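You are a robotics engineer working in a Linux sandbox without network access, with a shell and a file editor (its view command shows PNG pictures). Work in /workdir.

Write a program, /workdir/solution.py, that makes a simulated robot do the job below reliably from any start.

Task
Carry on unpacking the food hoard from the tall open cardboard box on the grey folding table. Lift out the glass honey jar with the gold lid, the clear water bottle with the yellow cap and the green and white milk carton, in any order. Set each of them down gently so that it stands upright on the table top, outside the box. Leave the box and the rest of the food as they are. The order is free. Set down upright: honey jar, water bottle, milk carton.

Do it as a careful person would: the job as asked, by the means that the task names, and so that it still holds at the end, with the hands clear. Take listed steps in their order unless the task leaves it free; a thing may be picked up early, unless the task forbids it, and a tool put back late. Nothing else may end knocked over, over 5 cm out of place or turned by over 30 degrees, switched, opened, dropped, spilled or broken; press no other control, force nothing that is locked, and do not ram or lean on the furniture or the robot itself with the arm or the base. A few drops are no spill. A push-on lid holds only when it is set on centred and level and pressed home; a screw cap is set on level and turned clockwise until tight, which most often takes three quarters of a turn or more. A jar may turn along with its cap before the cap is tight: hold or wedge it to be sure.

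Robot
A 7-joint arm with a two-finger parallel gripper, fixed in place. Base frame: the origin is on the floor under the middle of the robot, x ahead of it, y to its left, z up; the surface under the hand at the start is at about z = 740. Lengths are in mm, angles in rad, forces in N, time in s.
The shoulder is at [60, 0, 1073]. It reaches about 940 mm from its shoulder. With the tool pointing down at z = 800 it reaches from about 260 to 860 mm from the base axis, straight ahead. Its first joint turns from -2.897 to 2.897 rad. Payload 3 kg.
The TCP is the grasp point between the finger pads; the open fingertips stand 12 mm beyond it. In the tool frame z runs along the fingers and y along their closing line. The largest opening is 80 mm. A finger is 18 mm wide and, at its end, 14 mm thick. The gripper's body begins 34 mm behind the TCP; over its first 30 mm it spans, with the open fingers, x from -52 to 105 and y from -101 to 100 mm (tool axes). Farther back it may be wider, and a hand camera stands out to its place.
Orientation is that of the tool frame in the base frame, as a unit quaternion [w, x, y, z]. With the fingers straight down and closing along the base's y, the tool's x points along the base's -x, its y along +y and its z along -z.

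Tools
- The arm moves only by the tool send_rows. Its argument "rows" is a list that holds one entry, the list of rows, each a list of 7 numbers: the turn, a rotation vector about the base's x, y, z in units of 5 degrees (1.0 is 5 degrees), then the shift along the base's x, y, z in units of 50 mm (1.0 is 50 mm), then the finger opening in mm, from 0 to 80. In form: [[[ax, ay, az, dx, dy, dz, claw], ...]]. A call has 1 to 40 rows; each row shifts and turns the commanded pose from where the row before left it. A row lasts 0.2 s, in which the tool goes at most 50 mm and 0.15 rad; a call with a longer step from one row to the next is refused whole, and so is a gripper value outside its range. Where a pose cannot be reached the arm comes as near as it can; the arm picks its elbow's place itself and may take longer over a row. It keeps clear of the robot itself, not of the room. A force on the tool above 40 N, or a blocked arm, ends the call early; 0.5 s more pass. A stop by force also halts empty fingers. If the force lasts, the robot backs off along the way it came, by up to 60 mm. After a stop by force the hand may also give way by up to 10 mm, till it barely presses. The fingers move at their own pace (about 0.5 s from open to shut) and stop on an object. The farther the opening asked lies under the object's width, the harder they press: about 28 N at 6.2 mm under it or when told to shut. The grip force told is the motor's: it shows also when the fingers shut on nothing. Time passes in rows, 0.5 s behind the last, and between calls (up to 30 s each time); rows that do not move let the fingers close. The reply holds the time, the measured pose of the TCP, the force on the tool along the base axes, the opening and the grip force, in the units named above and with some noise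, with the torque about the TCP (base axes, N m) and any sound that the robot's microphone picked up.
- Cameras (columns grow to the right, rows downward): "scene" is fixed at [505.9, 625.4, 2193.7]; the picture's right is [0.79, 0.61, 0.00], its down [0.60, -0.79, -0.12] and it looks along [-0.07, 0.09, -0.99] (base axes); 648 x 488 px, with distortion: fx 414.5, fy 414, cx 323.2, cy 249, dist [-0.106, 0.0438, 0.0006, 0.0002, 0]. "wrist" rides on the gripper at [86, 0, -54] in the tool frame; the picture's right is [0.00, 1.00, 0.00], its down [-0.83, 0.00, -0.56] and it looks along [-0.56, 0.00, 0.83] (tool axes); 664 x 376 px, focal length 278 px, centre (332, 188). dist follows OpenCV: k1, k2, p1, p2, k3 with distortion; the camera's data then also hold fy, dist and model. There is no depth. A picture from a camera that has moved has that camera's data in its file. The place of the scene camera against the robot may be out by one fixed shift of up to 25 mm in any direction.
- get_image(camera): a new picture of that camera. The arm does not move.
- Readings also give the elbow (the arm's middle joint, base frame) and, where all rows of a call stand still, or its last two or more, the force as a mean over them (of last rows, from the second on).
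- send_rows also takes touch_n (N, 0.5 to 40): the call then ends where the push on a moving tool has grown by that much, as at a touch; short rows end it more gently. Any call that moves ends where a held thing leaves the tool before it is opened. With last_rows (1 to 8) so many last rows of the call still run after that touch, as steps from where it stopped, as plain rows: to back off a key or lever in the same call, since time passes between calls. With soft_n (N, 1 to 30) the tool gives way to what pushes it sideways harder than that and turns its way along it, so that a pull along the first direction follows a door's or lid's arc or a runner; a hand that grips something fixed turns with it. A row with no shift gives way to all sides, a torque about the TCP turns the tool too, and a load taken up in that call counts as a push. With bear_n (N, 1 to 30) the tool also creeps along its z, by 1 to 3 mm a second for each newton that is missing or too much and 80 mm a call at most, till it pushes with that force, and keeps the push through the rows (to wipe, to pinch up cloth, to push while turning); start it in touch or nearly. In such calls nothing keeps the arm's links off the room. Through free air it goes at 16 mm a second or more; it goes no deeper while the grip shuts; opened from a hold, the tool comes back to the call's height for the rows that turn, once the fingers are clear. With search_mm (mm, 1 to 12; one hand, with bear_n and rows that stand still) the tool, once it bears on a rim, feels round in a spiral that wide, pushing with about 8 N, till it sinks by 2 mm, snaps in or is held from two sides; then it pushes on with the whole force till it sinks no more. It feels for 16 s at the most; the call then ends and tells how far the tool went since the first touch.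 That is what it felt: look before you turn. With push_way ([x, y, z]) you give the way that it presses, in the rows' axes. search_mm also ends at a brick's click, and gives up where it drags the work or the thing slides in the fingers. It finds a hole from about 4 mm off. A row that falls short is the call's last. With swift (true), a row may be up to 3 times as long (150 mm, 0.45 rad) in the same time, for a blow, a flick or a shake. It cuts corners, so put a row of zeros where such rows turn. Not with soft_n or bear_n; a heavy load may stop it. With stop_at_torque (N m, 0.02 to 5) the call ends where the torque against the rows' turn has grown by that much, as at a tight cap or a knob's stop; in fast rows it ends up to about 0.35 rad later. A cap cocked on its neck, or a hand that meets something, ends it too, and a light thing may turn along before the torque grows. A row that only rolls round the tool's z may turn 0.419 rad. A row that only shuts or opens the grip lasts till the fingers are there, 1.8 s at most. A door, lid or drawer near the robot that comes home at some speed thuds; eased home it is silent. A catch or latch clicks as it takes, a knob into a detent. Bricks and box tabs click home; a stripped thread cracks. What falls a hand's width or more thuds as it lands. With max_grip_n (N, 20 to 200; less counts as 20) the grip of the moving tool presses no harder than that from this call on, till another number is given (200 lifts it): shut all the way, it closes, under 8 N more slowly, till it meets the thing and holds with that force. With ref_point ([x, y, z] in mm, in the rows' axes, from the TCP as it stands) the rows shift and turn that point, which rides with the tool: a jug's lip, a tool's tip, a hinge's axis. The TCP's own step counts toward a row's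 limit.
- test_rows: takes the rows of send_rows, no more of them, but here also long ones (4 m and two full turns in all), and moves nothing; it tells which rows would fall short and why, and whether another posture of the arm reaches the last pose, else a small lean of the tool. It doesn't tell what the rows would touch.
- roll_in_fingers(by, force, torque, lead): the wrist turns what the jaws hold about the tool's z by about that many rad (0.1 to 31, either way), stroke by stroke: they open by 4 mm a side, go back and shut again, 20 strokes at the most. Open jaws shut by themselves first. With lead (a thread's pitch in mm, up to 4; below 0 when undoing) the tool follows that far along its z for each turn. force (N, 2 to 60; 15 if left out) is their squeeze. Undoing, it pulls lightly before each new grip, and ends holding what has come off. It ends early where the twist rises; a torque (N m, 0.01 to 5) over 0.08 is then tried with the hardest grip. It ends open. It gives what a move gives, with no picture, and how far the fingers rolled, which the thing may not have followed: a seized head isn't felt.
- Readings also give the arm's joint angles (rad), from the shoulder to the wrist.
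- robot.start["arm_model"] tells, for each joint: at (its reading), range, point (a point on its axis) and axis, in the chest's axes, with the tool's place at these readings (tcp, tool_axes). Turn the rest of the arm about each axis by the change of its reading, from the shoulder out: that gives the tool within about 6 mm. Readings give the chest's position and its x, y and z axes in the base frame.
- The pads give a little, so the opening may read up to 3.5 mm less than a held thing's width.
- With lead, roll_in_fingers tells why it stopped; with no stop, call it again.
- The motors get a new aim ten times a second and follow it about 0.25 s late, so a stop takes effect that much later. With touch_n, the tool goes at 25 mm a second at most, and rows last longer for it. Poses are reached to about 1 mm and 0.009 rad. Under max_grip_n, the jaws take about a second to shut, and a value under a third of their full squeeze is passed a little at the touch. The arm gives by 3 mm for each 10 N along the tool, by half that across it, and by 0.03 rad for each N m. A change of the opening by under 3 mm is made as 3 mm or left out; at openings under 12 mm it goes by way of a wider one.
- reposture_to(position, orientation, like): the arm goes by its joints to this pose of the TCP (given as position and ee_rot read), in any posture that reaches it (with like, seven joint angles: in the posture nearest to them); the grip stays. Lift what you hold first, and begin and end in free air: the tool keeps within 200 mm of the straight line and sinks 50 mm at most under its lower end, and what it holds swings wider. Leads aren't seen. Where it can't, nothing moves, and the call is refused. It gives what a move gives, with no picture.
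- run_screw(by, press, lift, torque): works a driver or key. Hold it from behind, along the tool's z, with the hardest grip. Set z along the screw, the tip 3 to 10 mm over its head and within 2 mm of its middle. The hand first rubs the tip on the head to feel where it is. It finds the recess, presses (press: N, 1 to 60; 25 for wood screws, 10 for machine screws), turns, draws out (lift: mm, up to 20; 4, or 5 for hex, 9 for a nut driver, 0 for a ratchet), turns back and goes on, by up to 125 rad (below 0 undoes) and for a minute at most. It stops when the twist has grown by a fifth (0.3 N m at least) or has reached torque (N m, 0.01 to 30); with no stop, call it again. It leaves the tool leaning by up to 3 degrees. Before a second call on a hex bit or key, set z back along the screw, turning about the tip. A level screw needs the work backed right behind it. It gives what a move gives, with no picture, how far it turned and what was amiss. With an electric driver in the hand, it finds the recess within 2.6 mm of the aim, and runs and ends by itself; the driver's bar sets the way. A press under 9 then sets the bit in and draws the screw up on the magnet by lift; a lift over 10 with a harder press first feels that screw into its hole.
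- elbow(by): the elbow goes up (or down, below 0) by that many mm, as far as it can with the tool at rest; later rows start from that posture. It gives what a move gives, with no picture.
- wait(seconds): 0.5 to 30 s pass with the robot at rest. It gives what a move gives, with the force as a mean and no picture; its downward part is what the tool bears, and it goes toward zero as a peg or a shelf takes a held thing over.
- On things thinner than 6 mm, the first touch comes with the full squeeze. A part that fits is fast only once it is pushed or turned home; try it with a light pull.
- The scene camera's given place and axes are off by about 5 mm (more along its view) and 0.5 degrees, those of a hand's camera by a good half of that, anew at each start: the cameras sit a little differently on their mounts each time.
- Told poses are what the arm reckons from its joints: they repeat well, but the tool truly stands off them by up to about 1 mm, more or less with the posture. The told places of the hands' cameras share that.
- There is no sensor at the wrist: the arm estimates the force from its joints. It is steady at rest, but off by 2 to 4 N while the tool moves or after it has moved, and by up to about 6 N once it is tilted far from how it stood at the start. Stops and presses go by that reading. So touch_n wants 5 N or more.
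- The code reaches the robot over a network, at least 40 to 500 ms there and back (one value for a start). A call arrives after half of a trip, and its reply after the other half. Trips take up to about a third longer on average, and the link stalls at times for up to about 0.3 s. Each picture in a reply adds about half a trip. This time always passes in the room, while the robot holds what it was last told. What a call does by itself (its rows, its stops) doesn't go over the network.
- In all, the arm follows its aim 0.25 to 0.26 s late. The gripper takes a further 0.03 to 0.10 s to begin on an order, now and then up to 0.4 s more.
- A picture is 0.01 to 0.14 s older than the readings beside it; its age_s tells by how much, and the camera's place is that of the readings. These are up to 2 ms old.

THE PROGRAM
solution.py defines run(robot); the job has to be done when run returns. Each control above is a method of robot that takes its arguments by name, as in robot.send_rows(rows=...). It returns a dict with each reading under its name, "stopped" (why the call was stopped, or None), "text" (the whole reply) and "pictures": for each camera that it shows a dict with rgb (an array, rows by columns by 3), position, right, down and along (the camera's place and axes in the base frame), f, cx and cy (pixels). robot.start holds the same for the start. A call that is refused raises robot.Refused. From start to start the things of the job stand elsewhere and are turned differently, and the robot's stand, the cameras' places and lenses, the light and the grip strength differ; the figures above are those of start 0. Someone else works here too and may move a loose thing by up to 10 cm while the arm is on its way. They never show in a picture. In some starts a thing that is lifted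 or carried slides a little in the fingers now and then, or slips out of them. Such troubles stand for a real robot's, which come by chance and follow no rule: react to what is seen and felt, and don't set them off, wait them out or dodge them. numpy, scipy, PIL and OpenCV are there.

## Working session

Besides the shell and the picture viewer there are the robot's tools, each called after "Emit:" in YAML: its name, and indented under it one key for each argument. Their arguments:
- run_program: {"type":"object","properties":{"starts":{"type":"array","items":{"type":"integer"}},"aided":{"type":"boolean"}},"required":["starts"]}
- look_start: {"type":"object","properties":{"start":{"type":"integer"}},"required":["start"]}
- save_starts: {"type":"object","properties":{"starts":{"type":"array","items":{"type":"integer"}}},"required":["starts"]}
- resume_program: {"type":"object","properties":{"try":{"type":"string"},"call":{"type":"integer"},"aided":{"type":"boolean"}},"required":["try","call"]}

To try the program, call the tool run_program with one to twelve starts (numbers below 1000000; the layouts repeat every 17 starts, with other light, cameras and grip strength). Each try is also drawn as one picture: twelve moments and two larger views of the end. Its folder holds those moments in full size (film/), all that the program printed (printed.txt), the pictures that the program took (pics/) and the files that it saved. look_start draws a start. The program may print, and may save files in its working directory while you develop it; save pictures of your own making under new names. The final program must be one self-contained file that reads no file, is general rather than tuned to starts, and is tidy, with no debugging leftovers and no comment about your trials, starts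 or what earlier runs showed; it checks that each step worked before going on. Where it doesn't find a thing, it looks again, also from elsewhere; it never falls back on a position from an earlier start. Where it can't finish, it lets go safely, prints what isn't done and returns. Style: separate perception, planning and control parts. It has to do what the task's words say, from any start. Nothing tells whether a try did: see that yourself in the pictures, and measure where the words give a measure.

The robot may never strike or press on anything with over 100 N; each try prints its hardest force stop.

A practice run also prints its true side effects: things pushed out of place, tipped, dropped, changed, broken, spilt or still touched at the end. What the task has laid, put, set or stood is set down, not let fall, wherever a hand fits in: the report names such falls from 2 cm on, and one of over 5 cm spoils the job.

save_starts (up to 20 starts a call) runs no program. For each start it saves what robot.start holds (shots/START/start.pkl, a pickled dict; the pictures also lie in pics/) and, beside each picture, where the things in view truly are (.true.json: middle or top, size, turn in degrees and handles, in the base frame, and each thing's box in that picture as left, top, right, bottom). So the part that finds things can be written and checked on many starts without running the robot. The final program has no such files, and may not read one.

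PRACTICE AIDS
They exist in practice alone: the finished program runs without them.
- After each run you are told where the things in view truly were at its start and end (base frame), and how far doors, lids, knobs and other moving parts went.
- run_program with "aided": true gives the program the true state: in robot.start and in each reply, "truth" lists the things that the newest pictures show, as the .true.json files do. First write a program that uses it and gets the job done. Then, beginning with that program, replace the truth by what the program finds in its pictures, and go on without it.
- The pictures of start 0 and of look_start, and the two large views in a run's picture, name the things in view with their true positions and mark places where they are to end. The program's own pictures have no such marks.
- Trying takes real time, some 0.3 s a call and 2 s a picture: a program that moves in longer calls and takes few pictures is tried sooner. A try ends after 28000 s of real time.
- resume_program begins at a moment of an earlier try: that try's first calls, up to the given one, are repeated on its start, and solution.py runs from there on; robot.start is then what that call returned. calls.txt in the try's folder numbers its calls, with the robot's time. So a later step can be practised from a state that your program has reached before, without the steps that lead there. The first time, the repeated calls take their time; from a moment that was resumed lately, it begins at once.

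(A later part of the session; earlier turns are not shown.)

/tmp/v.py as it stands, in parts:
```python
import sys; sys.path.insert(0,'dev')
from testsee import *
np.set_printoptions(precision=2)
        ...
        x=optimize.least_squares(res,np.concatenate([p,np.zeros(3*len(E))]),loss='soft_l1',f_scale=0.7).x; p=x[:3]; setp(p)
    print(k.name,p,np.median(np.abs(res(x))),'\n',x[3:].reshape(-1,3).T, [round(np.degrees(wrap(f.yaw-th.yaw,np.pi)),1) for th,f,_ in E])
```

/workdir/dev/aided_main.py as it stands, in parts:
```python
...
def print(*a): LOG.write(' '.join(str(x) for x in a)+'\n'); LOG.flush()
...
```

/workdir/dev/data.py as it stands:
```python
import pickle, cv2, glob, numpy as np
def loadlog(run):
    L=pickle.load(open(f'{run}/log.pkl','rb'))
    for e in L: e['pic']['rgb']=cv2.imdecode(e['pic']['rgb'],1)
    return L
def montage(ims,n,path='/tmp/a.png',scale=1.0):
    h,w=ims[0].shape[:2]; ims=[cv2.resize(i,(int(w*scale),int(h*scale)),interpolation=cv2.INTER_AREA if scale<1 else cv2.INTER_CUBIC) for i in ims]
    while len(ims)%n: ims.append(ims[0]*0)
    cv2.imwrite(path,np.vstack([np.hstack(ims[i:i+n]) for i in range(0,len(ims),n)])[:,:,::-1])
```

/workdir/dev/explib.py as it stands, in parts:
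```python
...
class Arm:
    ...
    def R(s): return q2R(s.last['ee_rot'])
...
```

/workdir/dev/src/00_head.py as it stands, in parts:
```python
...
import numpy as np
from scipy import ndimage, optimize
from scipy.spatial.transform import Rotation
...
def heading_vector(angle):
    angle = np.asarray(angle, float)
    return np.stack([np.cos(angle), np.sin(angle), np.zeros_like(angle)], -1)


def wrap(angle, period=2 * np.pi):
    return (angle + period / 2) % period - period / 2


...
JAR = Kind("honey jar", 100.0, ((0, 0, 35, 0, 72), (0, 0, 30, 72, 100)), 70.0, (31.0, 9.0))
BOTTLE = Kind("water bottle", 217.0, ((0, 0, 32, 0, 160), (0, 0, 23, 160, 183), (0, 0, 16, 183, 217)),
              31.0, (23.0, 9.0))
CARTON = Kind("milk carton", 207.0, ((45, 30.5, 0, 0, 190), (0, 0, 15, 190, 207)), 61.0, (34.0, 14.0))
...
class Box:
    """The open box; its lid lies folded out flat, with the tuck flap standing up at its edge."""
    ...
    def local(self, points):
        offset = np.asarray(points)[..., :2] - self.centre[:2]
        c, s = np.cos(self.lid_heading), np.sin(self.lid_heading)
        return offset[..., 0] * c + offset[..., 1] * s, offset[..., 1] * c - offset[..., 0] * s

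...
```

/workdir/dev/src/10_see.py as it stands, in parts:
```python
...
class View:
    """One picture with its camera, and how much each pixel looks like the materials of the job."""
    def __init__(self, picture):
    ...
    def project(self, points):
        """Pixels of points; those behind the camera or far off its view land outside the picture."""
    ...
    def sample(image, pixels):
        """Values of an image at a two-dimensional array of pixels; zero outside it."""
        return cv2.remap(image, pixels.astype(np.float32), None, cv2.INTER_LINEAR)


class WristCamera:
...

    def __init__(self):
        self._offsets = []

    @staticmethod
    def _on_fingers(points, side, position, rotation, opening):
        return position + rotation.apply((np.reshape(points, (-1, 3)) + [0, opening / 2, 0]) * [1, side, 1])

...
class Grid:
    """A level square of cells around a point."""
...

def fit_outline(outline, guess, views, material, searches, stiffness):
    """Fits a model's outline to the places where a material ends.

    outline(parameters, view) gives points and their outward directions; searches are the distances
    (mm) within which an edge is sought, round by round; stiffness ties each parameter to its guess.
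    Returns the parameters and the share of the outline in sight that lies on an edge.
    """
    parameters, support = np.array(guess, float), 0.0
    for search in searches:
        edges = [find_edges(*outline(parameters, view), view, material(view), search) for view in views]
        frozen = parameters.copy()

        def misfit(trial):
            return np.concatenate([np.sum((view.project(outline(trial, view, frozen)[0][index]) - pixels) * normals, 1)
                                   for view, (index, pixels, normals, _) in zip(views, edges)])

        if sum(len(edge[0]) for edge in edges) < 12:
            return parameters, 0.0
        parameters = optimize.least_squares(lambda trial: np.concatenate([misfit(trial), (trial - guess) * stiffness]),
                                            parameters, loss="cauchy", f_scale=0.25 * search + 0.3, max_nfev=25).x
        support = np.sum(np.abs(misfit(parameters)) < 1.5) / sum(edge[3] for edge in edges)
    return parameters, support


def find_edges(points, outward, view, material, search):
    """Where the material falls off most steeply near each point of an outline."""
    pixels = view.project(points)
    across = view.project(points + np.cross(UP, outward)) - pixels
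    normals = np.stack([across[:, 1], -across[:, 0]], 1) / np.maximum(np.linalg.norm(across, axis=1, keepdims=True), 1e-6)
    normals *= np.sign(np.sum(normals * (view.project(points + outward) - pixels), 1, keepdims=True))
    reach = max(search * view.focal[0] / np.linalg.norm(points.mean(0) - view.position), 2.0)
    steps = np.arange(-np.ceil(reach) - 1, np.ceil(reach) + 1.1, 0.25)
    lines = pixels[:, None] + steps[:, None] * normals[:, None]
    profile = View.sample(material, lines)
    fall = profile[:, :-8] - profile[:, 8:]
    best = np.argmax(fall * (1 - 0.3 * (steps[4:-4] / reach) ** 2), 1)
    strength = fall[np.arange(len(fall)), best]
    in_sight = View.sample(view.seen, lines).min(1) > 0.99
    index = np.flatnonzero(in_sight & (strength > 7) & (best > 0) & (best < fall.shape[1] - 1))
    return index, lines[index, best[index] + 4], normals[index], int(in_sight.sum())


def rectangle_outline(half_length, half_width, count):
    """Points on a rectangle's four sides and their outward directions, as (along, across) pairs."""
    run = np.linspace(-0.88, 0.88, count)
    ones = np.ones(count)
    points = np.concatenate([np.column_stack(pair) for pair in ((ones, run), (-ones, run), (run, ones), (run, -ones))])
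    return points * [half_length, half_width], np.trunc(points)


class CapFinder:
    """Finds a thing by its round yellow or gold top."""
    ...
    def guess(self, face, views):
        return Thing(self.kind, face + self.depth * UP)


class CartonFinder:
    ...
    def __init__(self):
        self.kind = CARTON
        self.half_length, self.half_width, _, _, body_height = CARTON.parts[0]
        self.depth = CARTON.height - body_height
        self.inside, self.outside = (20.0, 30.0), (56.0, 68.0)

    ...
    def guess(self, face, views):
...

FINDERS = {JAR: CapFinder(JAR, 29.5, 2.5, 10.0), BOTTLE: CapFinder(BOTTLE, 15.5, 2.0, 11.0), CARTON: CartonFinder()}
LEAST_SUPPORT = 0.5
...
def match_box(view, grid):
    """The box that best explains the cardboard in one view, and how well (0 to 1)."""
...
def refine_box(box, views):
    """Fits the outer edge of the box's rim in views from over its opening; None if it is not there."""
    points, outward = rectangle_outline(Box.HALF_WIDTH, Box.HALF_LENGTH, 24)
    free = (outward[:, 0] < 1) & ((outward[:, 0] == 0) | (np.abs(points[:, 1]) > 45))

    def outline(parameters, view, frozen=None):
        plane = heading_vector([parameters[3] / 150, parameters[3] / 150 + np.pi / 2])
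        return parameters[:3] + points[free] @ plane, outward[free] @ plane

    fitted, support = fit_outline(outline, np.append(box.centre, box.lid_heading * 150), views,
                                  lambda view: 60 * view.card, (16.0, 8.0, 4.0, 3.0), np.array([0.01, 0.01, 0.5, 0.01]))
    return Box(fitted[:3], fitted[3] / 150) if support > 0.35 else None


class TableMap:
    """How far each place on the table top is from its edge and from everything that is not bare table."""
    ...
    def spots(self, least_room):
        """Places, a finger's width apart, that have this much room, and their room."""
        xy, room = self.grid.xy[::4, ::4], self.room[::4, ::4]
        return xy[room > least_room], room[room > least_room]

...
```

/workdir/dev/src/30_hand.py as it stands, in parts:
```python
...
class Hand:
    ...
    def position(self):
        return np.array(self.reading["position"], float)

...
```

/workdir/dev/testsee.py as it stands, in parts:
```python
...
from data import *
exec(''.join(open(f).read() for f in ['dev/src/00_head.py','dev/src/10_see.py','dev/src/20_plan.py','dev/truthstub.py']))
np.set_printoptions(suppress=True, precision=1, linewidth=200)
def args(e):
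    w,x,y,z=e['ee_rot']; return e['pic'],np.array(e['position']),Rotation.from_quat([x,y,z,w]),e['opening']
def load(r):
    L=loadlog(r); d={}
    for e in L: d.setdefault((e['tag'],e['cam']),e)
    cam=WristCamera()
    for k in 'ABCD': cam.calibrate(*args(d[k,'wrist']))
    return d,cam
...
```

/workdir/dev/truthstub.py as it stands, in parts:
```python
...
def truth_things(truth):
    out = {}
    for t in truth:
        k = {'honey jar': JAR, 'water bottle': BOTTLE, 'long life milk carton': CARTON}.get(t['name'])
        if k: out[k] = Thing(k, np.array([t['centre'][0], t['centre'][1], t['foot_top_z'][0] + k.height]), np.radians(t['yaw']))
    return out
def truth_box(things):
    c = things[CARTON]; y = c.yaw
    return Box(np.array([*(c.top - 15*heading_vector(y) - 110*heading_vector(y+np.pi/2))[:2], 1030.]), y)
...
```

```bash
cd /workdir; python - <<'E'
s=open('dev/src/10_see.py').read()
old=s[s.index('def fit_outline'):s.index('def find_edges')]
new='''def robust_fit(misfit, parameters, guess, stiffness, scale):
    """Gauss-Newton steps in which misfits far beyond the scale count little."""
    for _ in range(5):
        errors = misfit(parameters)
        slopes = np.column_stack([(misfit(parameters + 0.1 * step) - errors) / 0.1 for step in np.eye(len(parameters))])
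        weighted = slopes.T / (1 + (errors / scale) ** 2)
        parameters = parameters - np.linalg.solve(weighted @ slopes + np.diag(stiffness ** 2),
                                                  weighted @ errors + stiffness ** 2 * (parameters - guess))
    return parameters


def fit_outline(outline, guess, views, material, searches, stiffness):
    """Fits a model's outline to the places where a material ends.

    outline(parameters, view) gives points and their outward directions; searches are the distances
    (mm) within which an edge is sought, round by round; stiffness ties each parameter to its guess.
    Returns the parameters and the share of the outline in sight that lies on an edge.
    """
    parameters, support = np.array(guess, float), 0.0
    for search in searches:
        edges = [find_edges(*outline(parameters, view), view, material(view), search) for view in views]
        if sum(len(edge[0]) for edge in edges) < 12:
            return parameters, 0.0

        def misfit(trial, start=parameters, edges=edges):
            return np.concatenate([np.sum((view.project(outline(trial, view, start)[0][index]) - pixels) * normals, 1)
                                   for view, (index, pixels, normals, _) in zip(views, edges)])

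        parameters = robust_fit(misfit, parameters, guess, stiffness, 0.25 * search + 0.3)
        support = np.sum(np.abs(misfit(parameters)) < 1.5) / sum(edge[3] for edge in edges)
    return parameters, support


'''
s=s.replace(old,new)
open('dev/src/10_see.py','w').write(s)
s=open('dev/src/00_head.py').read().replace('from scipy import ndimage, optimize','from scipy import ndimage')
open('dev/src/00_head.py','w').write(s)
E
sed -i 's/^from testsee import \*/from testsee import *; from scipy import optimize/; s/\[round(np.degrees(wrap(f.yaw-th.yaw,np.pi)),1) for th,f,_ in E\]/np.array([np.degrees(wrap(f.yaw-th.yaw,np.pi)) for th,f,_ in E])/' /tmp/v.py; python /tmp/v.py; python dev/testsee.py
```

```text
honey jar [28.    1.12 16.26] 0.5384020668731404 
 [[-0.43 -0.83  0.04 -0.25 -1.18 -0.49  0.59  0.13 -0.3 ]
 [-0.2   0.12 -0.41 -0.37 -0.08 -0.15  0.01 -0.84  0.49]
 [ 0.29 -0.93 -2.05  0.12  0.52  1.45  0.18 -2.27  1.13]] [0. 0. 0. 0. 0. 0. 0. 0. 0.]
water bottle [14.94  1.14 18.01] 0.262264692965711 
 [[-0.3  -0.76  0.12 -0.45 -1.59 -0.8   0.44  0.33 -0.82]
 [ 0.41  0.6   0.5   0.62  0.2   0.77  0.68 -0.26  1.16]
 [-0.5  -0.62 -0.58  0.25 -0.37  0.53  0.65 -0.54  2.78]] [0. 0. 0. 0. 0. 0. 0. 0. 0.]
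milk carton [45.79 29.1  14.95] 0.3409365189149741 
 [[ 0.51  0.17  1.35  0.65 -0.24  0.05  1.33  1.36  0.91]
 [ 0.07  0.09 -0.48 -0.2   0.24  0.25  0.56 -0.88  0.53]
 [-0.31 -0.53 -0.72  0.08 -0.25  0.5   0.59 -0.51  2.25]] [ 0.06 -0.03 -0.    0.01  0.08  0.02 -0.01 -0.08  0.32]
008_start0 sd [0.1 0.4 0.2] box 0.82 [ 3.   3.4 -2.4] 1.4 | [ 0.7 -0.1 -1.4] 0.96  | [ 0.1 -1.  -0.8] 0.85  | [-0.5  0.8  2.2] 0.83 -1.4 |  1.8s
008_start1 sd [0.1 0.3 0.2] box 0.82 [ 3.3  1.9 -3.3] 1.2 | [ 0.3 -0.6 -3.3] 0.78  | [ 0.1 -1.  -1.5] 0.85  | [0.1 0.9 2.4] 0.83 -0.3 |  1.8s
008_start6 sd [0.  0.3 0.2] box 0.79 [ 2.9  3.1 -5.2] 1.2 | [-0.3 -0.3 -5.2] 0.81  | [-0.5 -0.4 -2.2] 0.89  | [-0.8  2.   0.2] 0.86 -1.8 |  1.8s
009_start0 sd [0.  0.3 0.2] box 0.82 [ 2.9  3.5 -2.5] 1.5 | [ 0.7 -0.1 -1.5] 0.91  | [-0.1 -0.7 -1. ] 0.90  | [-0.6  0.9  2.3] 0.85 -1.6 |  1.8s
009_start2 sd [0.1 0.2 0.1] box 0.82 [ 3.5  2.2 -3.1] 1.3 | [ 0.4 -2.  -2.2] 0.81  | [-0.2 -2.1 -1.2] 0.94  | [-0.3 -0.2  1.5] 0.81 -2.2 |  1.8s
009_start4 sd [0.2 0.2 0.2] box 0.79 [ 2.7 -0.1 -4.6] 1.1 | [ 0.5 -0.8 -0.6] 0.86  | [ 0.  -1.5 -0.8] 0.88  | [-0.5  0.2  1.3] 0.89 -1.3 |  1.8s
009_start5 sd [0.1 0.1 0.1] box 0.80 [ 0.7  1.4 -6. ] 1.1 | [-0.8  0.6 -2.1] 0.97  | [-0.9  0.1 -0.6] 0.83  | [-2.4  1.8  0.2] 0.80 -0.4 |  1.8s
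009_start6 sd [0.1 0.2 0.4] box 0.79 [ 3.   3.6 -5.5] 1.3 | [-0.1  0.6 -4.8] 0.89  | [-0.4 -0.1 -2.2] 0.90  | [-0.6  2.6  0.1] 0.85 -1.6 |  1.8s
009_start7 sd [0.1 0.2 0.2] box 0.79 [ 2.1  0.8 -6.2] 0.9 | [ 0.2 -0.  -0.6] 0.85  | [-0.8 -2.   2.2] 0.85  | [-2.   1.5  2.4] 0.80 -0.2 |  1.8s
```

```bash
cd /workdir; python - <<'E'
s=open('dev/src/10_see.py').read()
s=s.replace("CapFinder(JAR, 29.5, 2.5, 10.0), BOTTLE: CapFinder(BOTTLE, 15.5, 2.0, 11.0)","CapFinder(JAR, 28.0, 1.1, 16.0), BOTTLE: CapFinder(BOTTLE, 15.0, 1.1, 18.0)")
s=s.replace('''    def __init__(self):
        self.kind = CARTON
        self.half_length, self.half_width, _, _, body_height = CARTON.parts[0]
        self.depth = CARTON.height - body_height
        self.inside, self.outside = (20.0, 30.0), (56.0, 68.0)
''','''    kind = CARTON
    half_length, half_width, depth = 45.8, 29.1, 15.0
    inside, outside = (20.0, 30.0), (56.0, 68.0)
''')
open('dev/src/10_see.py','w').write(s)
E
python dev/testsee.py
cat > /tmp/v.py <<'E'
import sys; sys.path.insert(0,'dev')
from testsee import *
ims=[]
for r in ['runs/009_start2','runs/009_start6','runs/009_start5']:
    d,cam=load(r); th=truth_things(d['A','wrist']['truth']); tb=truth_box(th)
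    for tag in 'ABC':
        v=cam.view(*args(d[tag,'wrist']))
        a,b=np.meshgrid(np.arange(-190,190,.7),np.arange(-120,250,.7))
        P=tb.centre+b[...,None]*heading_vector(tb.lid_heading)+a[...,None]*heading_vector(tb.lid_heading+np.pi/2)
        im=View.sample(d[tag,'wrist']['pic']['rgb'],v.project(P))
        q=lambda u,w:(int((w+190)/.7),int((u+120)/.7))
        cv2.rectangle(im,q(-74,-156),q(74,156),(255,0,255),1); cv2.rectangle(im,q(74,-156),q(216,156),(255,0,255),1)
        ims.append(im)
montage(ims[:6],3)
E
python /tmp/v.py
```

```text
008_start0 sd [0.1 0.4 0.2] box 0.82 [ 3.   3.4 -2.4] 1.4 | [ 0.4 -0.7 -0.9] 0.99  | [ 0.  -0.8 -0.2] 0.91  | [-0.2  0.3  0.2] 0.99 0.0 |  1.6s
008_start1 sd [0.1 0.3 0.2] box 0.82 [ 3.3  1.9 -3.3] 1.2 | [ 0.4 -0.8 -1.2] 0.89  | [ 0.  -1.  -0.8] 0.92  | [ 0.1  0.4 -0.9] 0.99 0.1 |  1.5s
008_start6 sd [0.  0.3 0.2] box 0.79 [ 2.9  3.1 -5.2] 1.2 | [ 0.1  0.2 -2.3] 0.94  | [-0.4 -0.1 -0.9] 0.92  | [-0.5  1.7 -1.1] 0.98 0.1 |  1.6s
009_start0 sd [0.  0.3 0.2] box 0.82 [ 2.9  3.5 -2.5] 1.5 | [ 0.4 -0.2 -0.6] 0.97  | [-0.1 -0.6 -0.1] 0.93  | [-0.3  0.6  0.1] 0.99 0.0 |  1.5s
009_start2 sd [0.1 0.2 0.1] box 0.82 [ 3.5  2.2 -3.1] 1.3 | [-0.  -1.5 -0.2] 0.96  | [-0.2 -1.9 -0.1] 0.96  | [-0.1  0.1 -0.5] 0.99 -0.1 |  1.5s
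009_start4 sd [0.2 0.2 0.2] box 0.79 [ 2.7 -0.1 -4.6] 1.1 | [ 0.6 -0.4  1.3] 0.97  | [ 0.2 -1.2  0.6] 0.97  | [ 0.  -0.1  0.8] 1.00 0.1 |  1.4s
009_start5 sd [0.1 0.1 0.1] box 0.80 [ 0.7  1.4 -6. ] 1.1 | [-0.9  0.4 -0.8] 0.97  | [-1.   0.1 -0. ] 0.93  | [-1.4  0.8  0.7] 1.00 -0.1 |  1.2s
009_start6 sd [0.1 0.2 0.4] box 0.79 [ 3.   3.6 -5.5] 1.3 | [ 0.2  0.8 -2.3] 0.92  | [-0.3  0.2 -0.9] 0.92  | [-0.4  2.  -1.1] 0.99 0.1 |  1.2s
009_start7 sd [0.1 0.2 0.2] box 0.79 [ 2.1  0.8 -6.2] 0.9 | [-0.3 -0.4  0.5] 0.89  | [-0.9 -1.6  2.8] 0.86  | [-1.1  0.6  2.8] 0.97 0.3 |  1.2s
```

View /tmp/a.png

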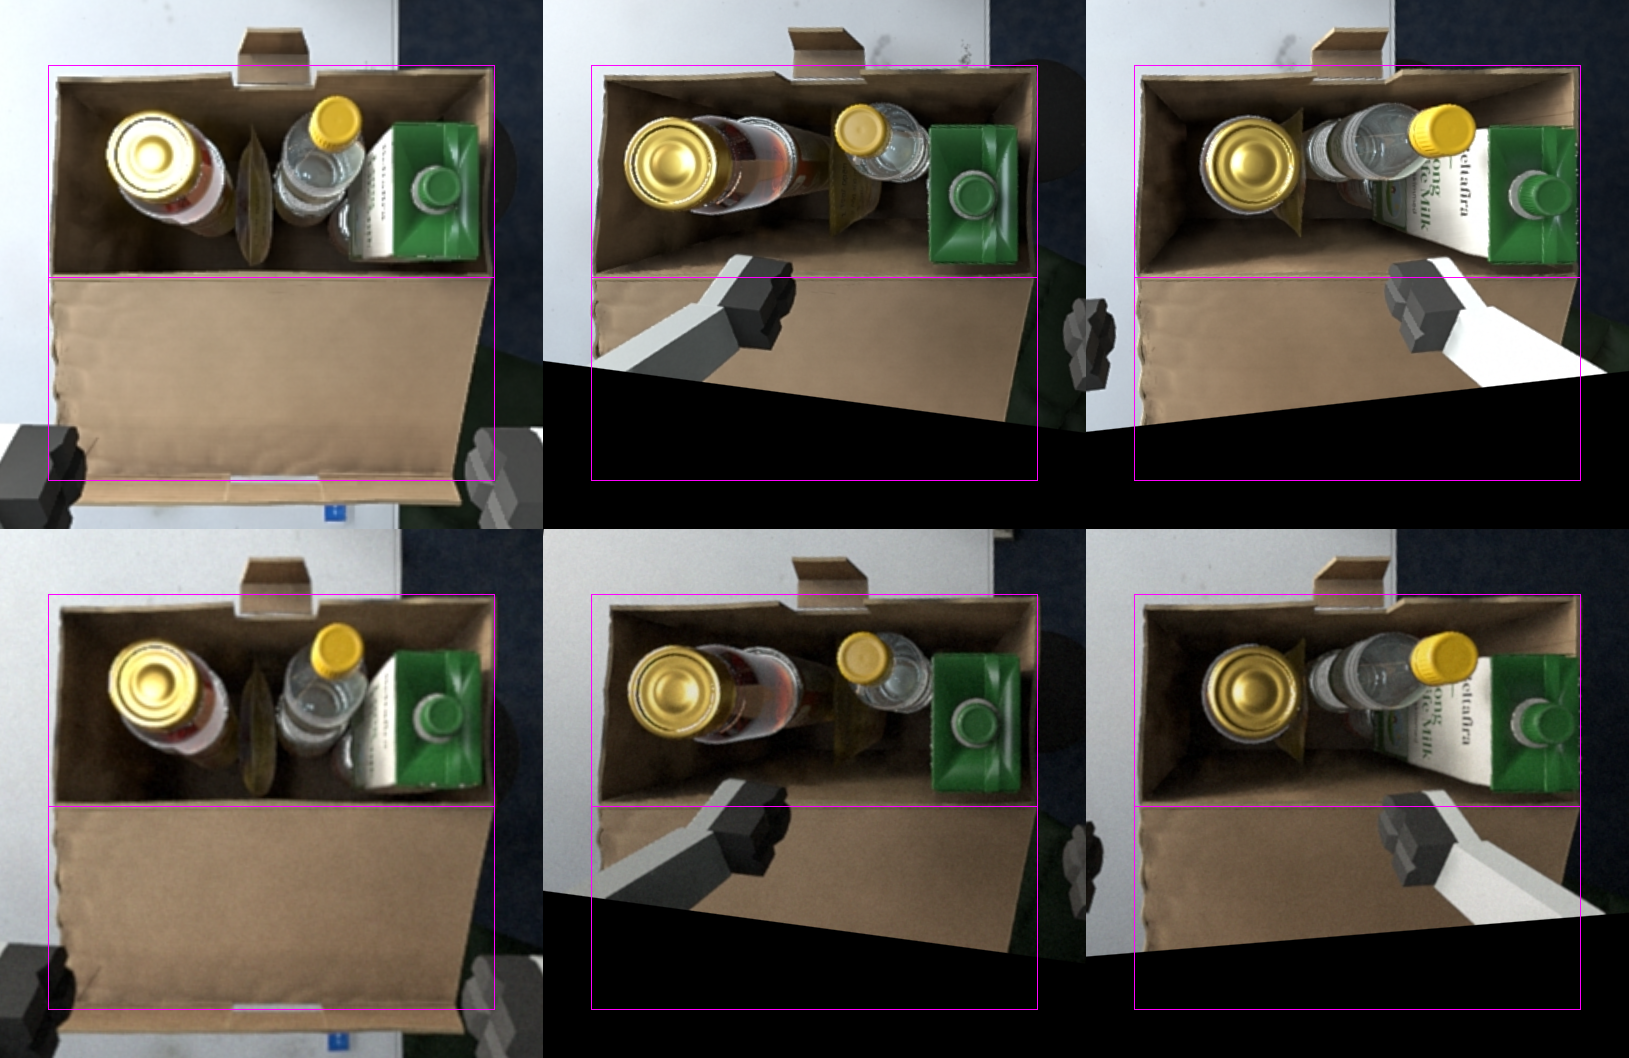

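```bash
cd /workdir; cat > /tmp/v.py <<'E'
import sys; sys.path.insert(0,'dev')
from testsee import *
points, outward = rectangle_outline(Box.HALF_WIDTH, Box.HALF_LENGTH, 12)
acc=[[] for _ in points]
for r in sorted(glob.glob('runs/00[89]_*')):
    d,cam=load(r); th=truth_things(d['A','wrist']['truth']); tb=truth_box(th)
    plane=heading_vector([tb.lid_heading,tb.lid_heading+np.pi/2])
    for tag in 'ABC':
        v=cam.view(*args(d[tag,'wrist']))
        idx,px,n,_=find_edges(tb.centre+(points-3*outward)@plane,outward@plane,v,60*v.card,8)
        dd=np.column_stack([(px-v.middle)/v.focal,np.ones(len(px))])@v.axes; P=v.position+dd*((1030-v.position[2])/dd[:,2:3])
        for i,p in zip(idx,np.column_stack(tb.local(P))): acc[i].append(p)
for p,o,a in zip(points,outward,acc):
    if len(a)>5: print(p,o,len(a),np.median(a,0),np.std(a,0))
E
python /tmp/v.py
```

```text
[74.  87.4] [1. 0.] 9 [64.7 87.4] [0.9 0. ]
[ -74.  -137.3] [-1. -0.] 27 [ -67.2 -137.3] [1. 0.]
[ -74.  -112.3] [-1. -0.] 27 [ -67.  -112.3] [0.9 0. ]
[-74.  -87.4] [-1. -0.] 27 [-67.2 -87.4] [0.7 0. ]
[-74.  -62.4] [-1. -0.] 27 [-68.3 -62.4] [0.8 0. ]
[-74.  -37.4] [-1. -0.] 27 [-69.6 -37.5] [0.8 0. ]
[-74.  -12.5] [-1. -0.] 15 [-63.7 -12.5] [0.7 0. ]
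[-74.   12.5] [-1.  0.] 14 [-64.2  12.5] [0.8 0. ]
[-74.   37.4] [-1.  0.] 27 [-71.7  37.4] [1.2 0. ]
[-74.   62.4] [-1.  0.] 27 [-71.4  62.4] [1.4 0. ]
[-74.   87.4] [-1.  0.] 27 [-71.9  87.4] [1.4 0. ]
[-74.  112.3] [-1.  0.] 27 [-73.9 112.3] [1.4 0. ]
[-74.  137.3] [-1.  0.] 27 [-73.5 137.3] [1.3 0. ]
[-65.1 156. ] [-0.  1.] 27 [-65.1 156.4] [0.  1.2]
[-53.3 156. ] [-0.  1.] 27 [-53.3 156.8] [0.  1.2]
[-41.4 156. ] [-0.  1.] 27 [-41.4 156.7] [0.  1.4]
[-29.6 156. ] [-0.  1.] 19 [-29.6 156.9] [0.  1.2]
[-17.8 156. ] [-0.  1.] 18 [-17.8 155.8] [0.  1.1]
[ -5.9 156. ] [-0.  1.] 18 [ -5.9 154.7] [0.  0.9]
[  5.9 156. ] [0. 1.] 18 [  5.9 153.7] [0.  1.3]
[ 17.8 156. ] [0. 1.] 18 [ 17.8 152.5] [0.  1.2]
[ 29.6 156. ] [0. 1.] 18 [ 29.6 152.5] [0.  1.1]
[ 41.4 156. ] [0. 1.] 18 [ 41.4 152.8] [0. 1.]
[ 53.3 156. ] [0. 1.] 18 [ 53.3 153.8] [0.  1.2]
[ 65.1 156. ] [0. 1.] 24 [ 65.1 155.2] [0.  1.1]
[ -65.1 -156. ] [-0. -1.] 24 [ -65.1 -148.5] [0.  2.1]
[ -53.3 -156. ] [-0. -1.] 25 [ -53.3 -148.9] [0. 2.]
[ -41.4 -156. ] [-0. -1.] 25 [ -41.4 -149.5] [0.  1.9]
[ -29.6 -156. ] [-0. -1.] 25 [ -29.6 -149.5] [0.  1.7]
[ -17.8 -156. ] [-0. -1.] 27 [ -17.8 -150.5] [0.  1.8]
[  -5.9 -156. ] [-0. -1.] 27 [  -5.9 -151.4] [0.  1.7]
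[   5.9 -156. ] [ 0. -1.] 27 [   5.9 -151.4] [0.  1.9]
[  17.8 -156. ] [ 0. -1.] 27 [  17.8 -152.1] [0.  1.9]
[  29.6 -156. ] [ 0. -1.] 27 [  29.6 -153. ] [0.  1.8]
[  41.4 -156. ] [ 0. -1.] 27 [  41.4 -153.6] [0.  1.6]
[  53.3 -156. ] [ 0. -1.] 25 [  53.3 -154. ] [0.  1.3]
[  65.1 -156. ] [ 0. -1.] 24 [  65.1 -153.4] [0.  1.2]
```

```bash
cd /workdir; python - <<'E'
s=open('dev/src/10_see.py').read()
s=s.replace('''    free = (outward[:, 0] < 1) & ((outward[:, 0] == 0) | (np.abs(points[:, 1]) > 45))
''','''    free = (outward[:, 0] < 1) & ((outward[:, 0] == 0) | (np.abs(points[:, 1]) > 45))
    points = points @ [[0.95, -0.03], [-0.025, 0.981]] + [0.0, 1.7]      # the card is warped inward at the rim
''')
open('dev/src/10_see.py','w').write(s)
E
python dev/testsee.py | cut -c1-80; ls shots/0 shots/0/pics; cat > /tmp/v.py <<'E'
import sys; sys.path.insert(0,'dev')
from testsee import *
import pickle, json
from multiprocessing import Pool
def one(n):
    cv2.setNumThreads(1)
    s=pickle.load(open(f'shots/{n}/start.pkl','rb')); v=View(s['pictures']['scene'])
    T=json.load(open(glob.glob(f'shots/{n}/pics/*scene.true.json')[0])); T=T['things'] if isinstance(T,dict) else T
    b=[t for t in T if t['name']=='tall cardboard box']
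    t=time.time(); box,sc=match_box(v,Grid(np.zeros(3),1100,12)); dt=time.time()-t
    if not b: return n,sc,None,None,dt
    return n,round(float(sc),2),(box.centre[:2]-b[0]['centre'][:2]),round(np.degrees(wrap(box.lid_heading-np.radians(b[0]['yaw'])))),round(dt,1)
import os; print(os.cpu_count())
with Pool(4) as p:
    for r in p.map(one,range(77)): print(*r,end=' ; ')
E
python /tmp/v.py
```

```text
008_start0 sd [0.1 0.4 0.2] box 0.82 [-0.4 -0.  -0.6] 0.1 | [ 0.4 -0.6 -0.9] 0.9
008_start1 sd [0.1 0.3 0.2] box 0.82 [ 0.3 -0.3 -0.8] -0.1 | [ 0.4 -0.7 -1.2] 0.
008_start6 sd [0.  0.3 0.2] box 0.79 [ 0.2  0.8 -1.2] 0.0 | [ 0.1  0.2 -2.4] 0.9
009_start0 sd [0.  0.3 0.2] box 0.82 [-0.3  0.  -0.3] 0.1 | [ 0.4 -0.2 -0.6] 0.9
009_start2 sd [0.1 0.2 0.1] box 0.82 [ 0.3 -1.  -0.9] -0.2 | [ 0.  -1.6 -0.2] 0.
009_start4 sd [0.2 0.2 0.2] box 0.79 [ 0.4 -1.4  0.3] -0.3 | [ 0.6 -0.5  1.2] 0.
009_start5 sd [0.1 0.1 0.1] box 0.80 [-1.5 -0.1 -1.1] -0.2 | [-0.9  0.4 -0.8] 0.
009_start6 sd [0.1 0.2 0.4] box 0.79 [ 0.4  1.1 -1.3] 0.0 | [ 0.2  0.7 -2.5] 0.9
009_start7 sd [0.1 0.2 0.2] box 0.79 [-0.7 -0.5 -1.5] 0.1 | [-0.3 -0.4  0.5] 0.9
shots/0:
pics
start.pkl

shots/0/pics:
000_scene.json
000_scene.png
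000_scene.true.json
000_wrist.json
000_wrist.png
000_wrist.true.json
2
0 0.76610553 None None 1.3189871311187744 ; 1 0.7167544 None None 1.34364652633667 ; 2 0.80975276 None None 1.2843141555786133 ; 3 0.8178319 None None 1.2689690589904785 ; 4 0.7957611 None None 1.2157249450683594 ; 5 0.77356786 None None 1.3666150569915771 ; 6 0.57619506 None None 1.207139015197754 ; 7 0.7852226 None None 1.2188713550567627 ; 8 0.6760136 None None 1.235992670059204 ; 9 0.8044495 None None 1.2172563076019287 ; 10 0.71768725 None None 1.1919357776641846 ; 11 0.71352684 None None 1.3432962894439697 ; 12 0.69 [14.  0.] 0 1.4 ; 13 0.8249946 None None 1.2331535816192627 ; 14 0.8472565 None None 1.2250597476959229 ; 15 0.69209796 None None 1.3166816234588623 ; 16 0.7363795 None None 1.3256609439849854 ; 17 0.75934994 None None 1.3604066371917725 ; 18 0.7681518 None None 1.2393927574157715 ; 19 0.81 [-11.   4.] 0 1.2 ; 20 0.9098441 None None 1.3363313674926758 ; 21 0.7590644 None None 1.3590805530548096 ; 22 0.8844139 None None 1.2059574127197266 ; 23 0.76364774 None None 1.2339320182800293 ; 24 0.82946235 None None 1.244199275970459 ; 25 0.8456662 None None 1.3663997650146484 ; 26 0.73061115 None None 1.3179435729980469 ; 27 0.73 [2. 1.] 0 1.2 ; 28 0.6384581 None None 1.2422630786895752 ; 29 0.62588435 None None 1.2315807342529297 ; 30 0.65 [  5. -15.] -3 1.2 ; 31 0.7375968 None None 1.2215156555175781 ; 32 0.7876191 None None 1.1980412006378174 ; 33 0.8135424 None None 1.2209696769714355 ; 34 0.63 [-1. -9.] -3 1.2 ; 35 0.76141757 None None 1.2407104969024658 ; 36 0.8702717 None None 1.2210958003997803 ; 37 0.7278401 None None 1.1993968486785889 ; 38 0.7692864 None None 1.218946933746338 ; 39 0.81 [0. 2.] 3 1.2 ; 40 0.85751665 None None 1.2348899841308594 ; 41 0.667271 None None 1.2466402053833008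 ; 42 0.81478 None None 1.2498860359191895 ; 43 0.80546486 None None 1.2534558773040771 ; 44 0.8 [14.  1.] 0 1.2 ; 45 0.83361095 None None 1.233647346496582 ; 46 0.71129936 None None 1.2461121082305908 ; 47 0.79 [ 5. -3.] -3 1.2 ; 48 0.6011829 None None 1.248502492904663 ; 49 0.8135558 None None 1.2337086200714111 ; 50 0.6786286 None None 1.2623214721679688 ; 51 0.7969225 None None 1.2713682651519775 ; 52 0.83041596 None None 1.2906594276428223 ; 53 0.78 [13. 16.] 0 1.3 ; 54 0.8694399 None None 1.2629492282867432 ; 55 0.7516968 None None 1.267874002456665 ; 56 0.6443049 None None 1.2773869037628174 ; 57 0.71785575 None None 1.2846763134002686 ; 58 0.8846781 None None 1.2708046436309814 ; 59 0.7383955 None None 1.2597894668579102 ; 60 0.83945423 None None 1.196890115737915 ; 61 0.6882969 None None 1.2444953918457031 ; 62 0.75 [ 1. -6.] 3 1.0 ; 63 0.7203182 None None 0.8554110527038574 ; 64 0.7261814 None None 0.9686014652252197 ; 65 0.7931888 None None 1.1962127685546875 ; 66 0.70219535 None None 1.2435297966003418 ; 67 0.7306634 None None 0.9335291385650635 ; 68 0.826003 None None 0.9949963092803955 ; 69 0.8278523 None None 0.9173457622528076 ; 70 0.70595044 None None 1.2292430400848389 ; 71 0.8678222 None None 1.2470788955688477 ; 72 0.69 [ 5. -3.] -3 1.0 ; 73 0.85312146 None None 0.9523630142211914 ; 74 0.8575106 None None 0.8190338611602783 ; 75 0.75522035 None None 1.236717939376831 ; 76 0.81805986 None None 1.2455434799194336 ; 
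```

```bash
cd /workdir; cat dev/testplan.py | head -30; cat > /tmp/v.py <<'E'
import sys; sys.path.insert(0,'dev')
from testsee import *
import pickle, json
from multiprocessing import Pool
def truth(n):
    out=[]
    for f in glob.glob(f'shots/{n}/pics/*.true.json'):
        T=json.load(open(f)); out+=T['things'] if isinstance(T,dict) else T
    return out
def one(n):
    cv2.setNumThreads(1)
    s=pickle.load(open(f'shots/{n}/start.pkl','rb')); v=View(s['pictures']['scene'])
    tb=truth_box(truth_things([t for m in range(n%17,77,17) for t in truth(m)]))
    box,sc=match_box(v,Grid(np.zeros(3),1100,12))
    tm=TableMap([v],np.zeros(3)); im=s['pictures']['scene']['rgb'].copy()
    xy,room=tm.spots(50)
    for p in v.project(np.column_stack([xy,np.full(len(xy),740)])): cv2.circle(im,tuple(p.round().astype(int).tolist()),1,(255,0,0),-1)
    return n,round(float(sc),2),round(np.linalg.norm(box.centre[:2]-tb.centre[:2])),round(np.degrees(wrap(box.lid_heading-tb.lid_heading))),im
with Pool(2) as p: R=p.map(one,range(77))
print([r[:4] for r in R if r[2]>25 or abs(r[3])>5], max(r[2] for r in R))
pickle.dump([r[4] for r in R],open('/tmp/tm.pkl','wb'))
montage([r[4] for r in R[:20]],5,scale=0.6)
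E
python /tmp/v.py
```

```text
import sys, pickle, json, time
src=''.join(open(f).read() for f in ['dev/src/00_head.py','dev/src/20_plan.py','dev/truthstub.py'])
exec(src)
for i in range(17):
    st=pickle.load(open(f'shots/{i}/start.pkl','rb')); tr=json.load(open(f'shots/{i}/pics/000_scene.true.json'))['things']
    th=truth_things(tr); box=truth_box(th); tab=TruthTable(tr,box); arm=ArmModel(st); pl=TransferPlanner(arm)
    t=time.time(); seq=pl.sequence([th[k] for k in KINDS],box,[],tab)
    print(i,'%.1fs'%(time.time()-t),' | '.join('%s l%d h%d z%d%s ->%s D%d m%d s%d'%(s.grasp.thing.kind.name.split()[1][:3],round(np.degrees(s.grasp.pose[4])),np.degrees(s.grasp.pose[3]-arm.bearing(s.grasp.pose)),s.grasp.pose[2],'R' if s.grasp.stops_at_rim else '',s.place[:2].astype(int),np.linalg.norm(s.place[:2]-[60,0]),s.merit,s.grasp.shortfall) for s in seq))
[(46, 0.71, 26, 0)] 26
```

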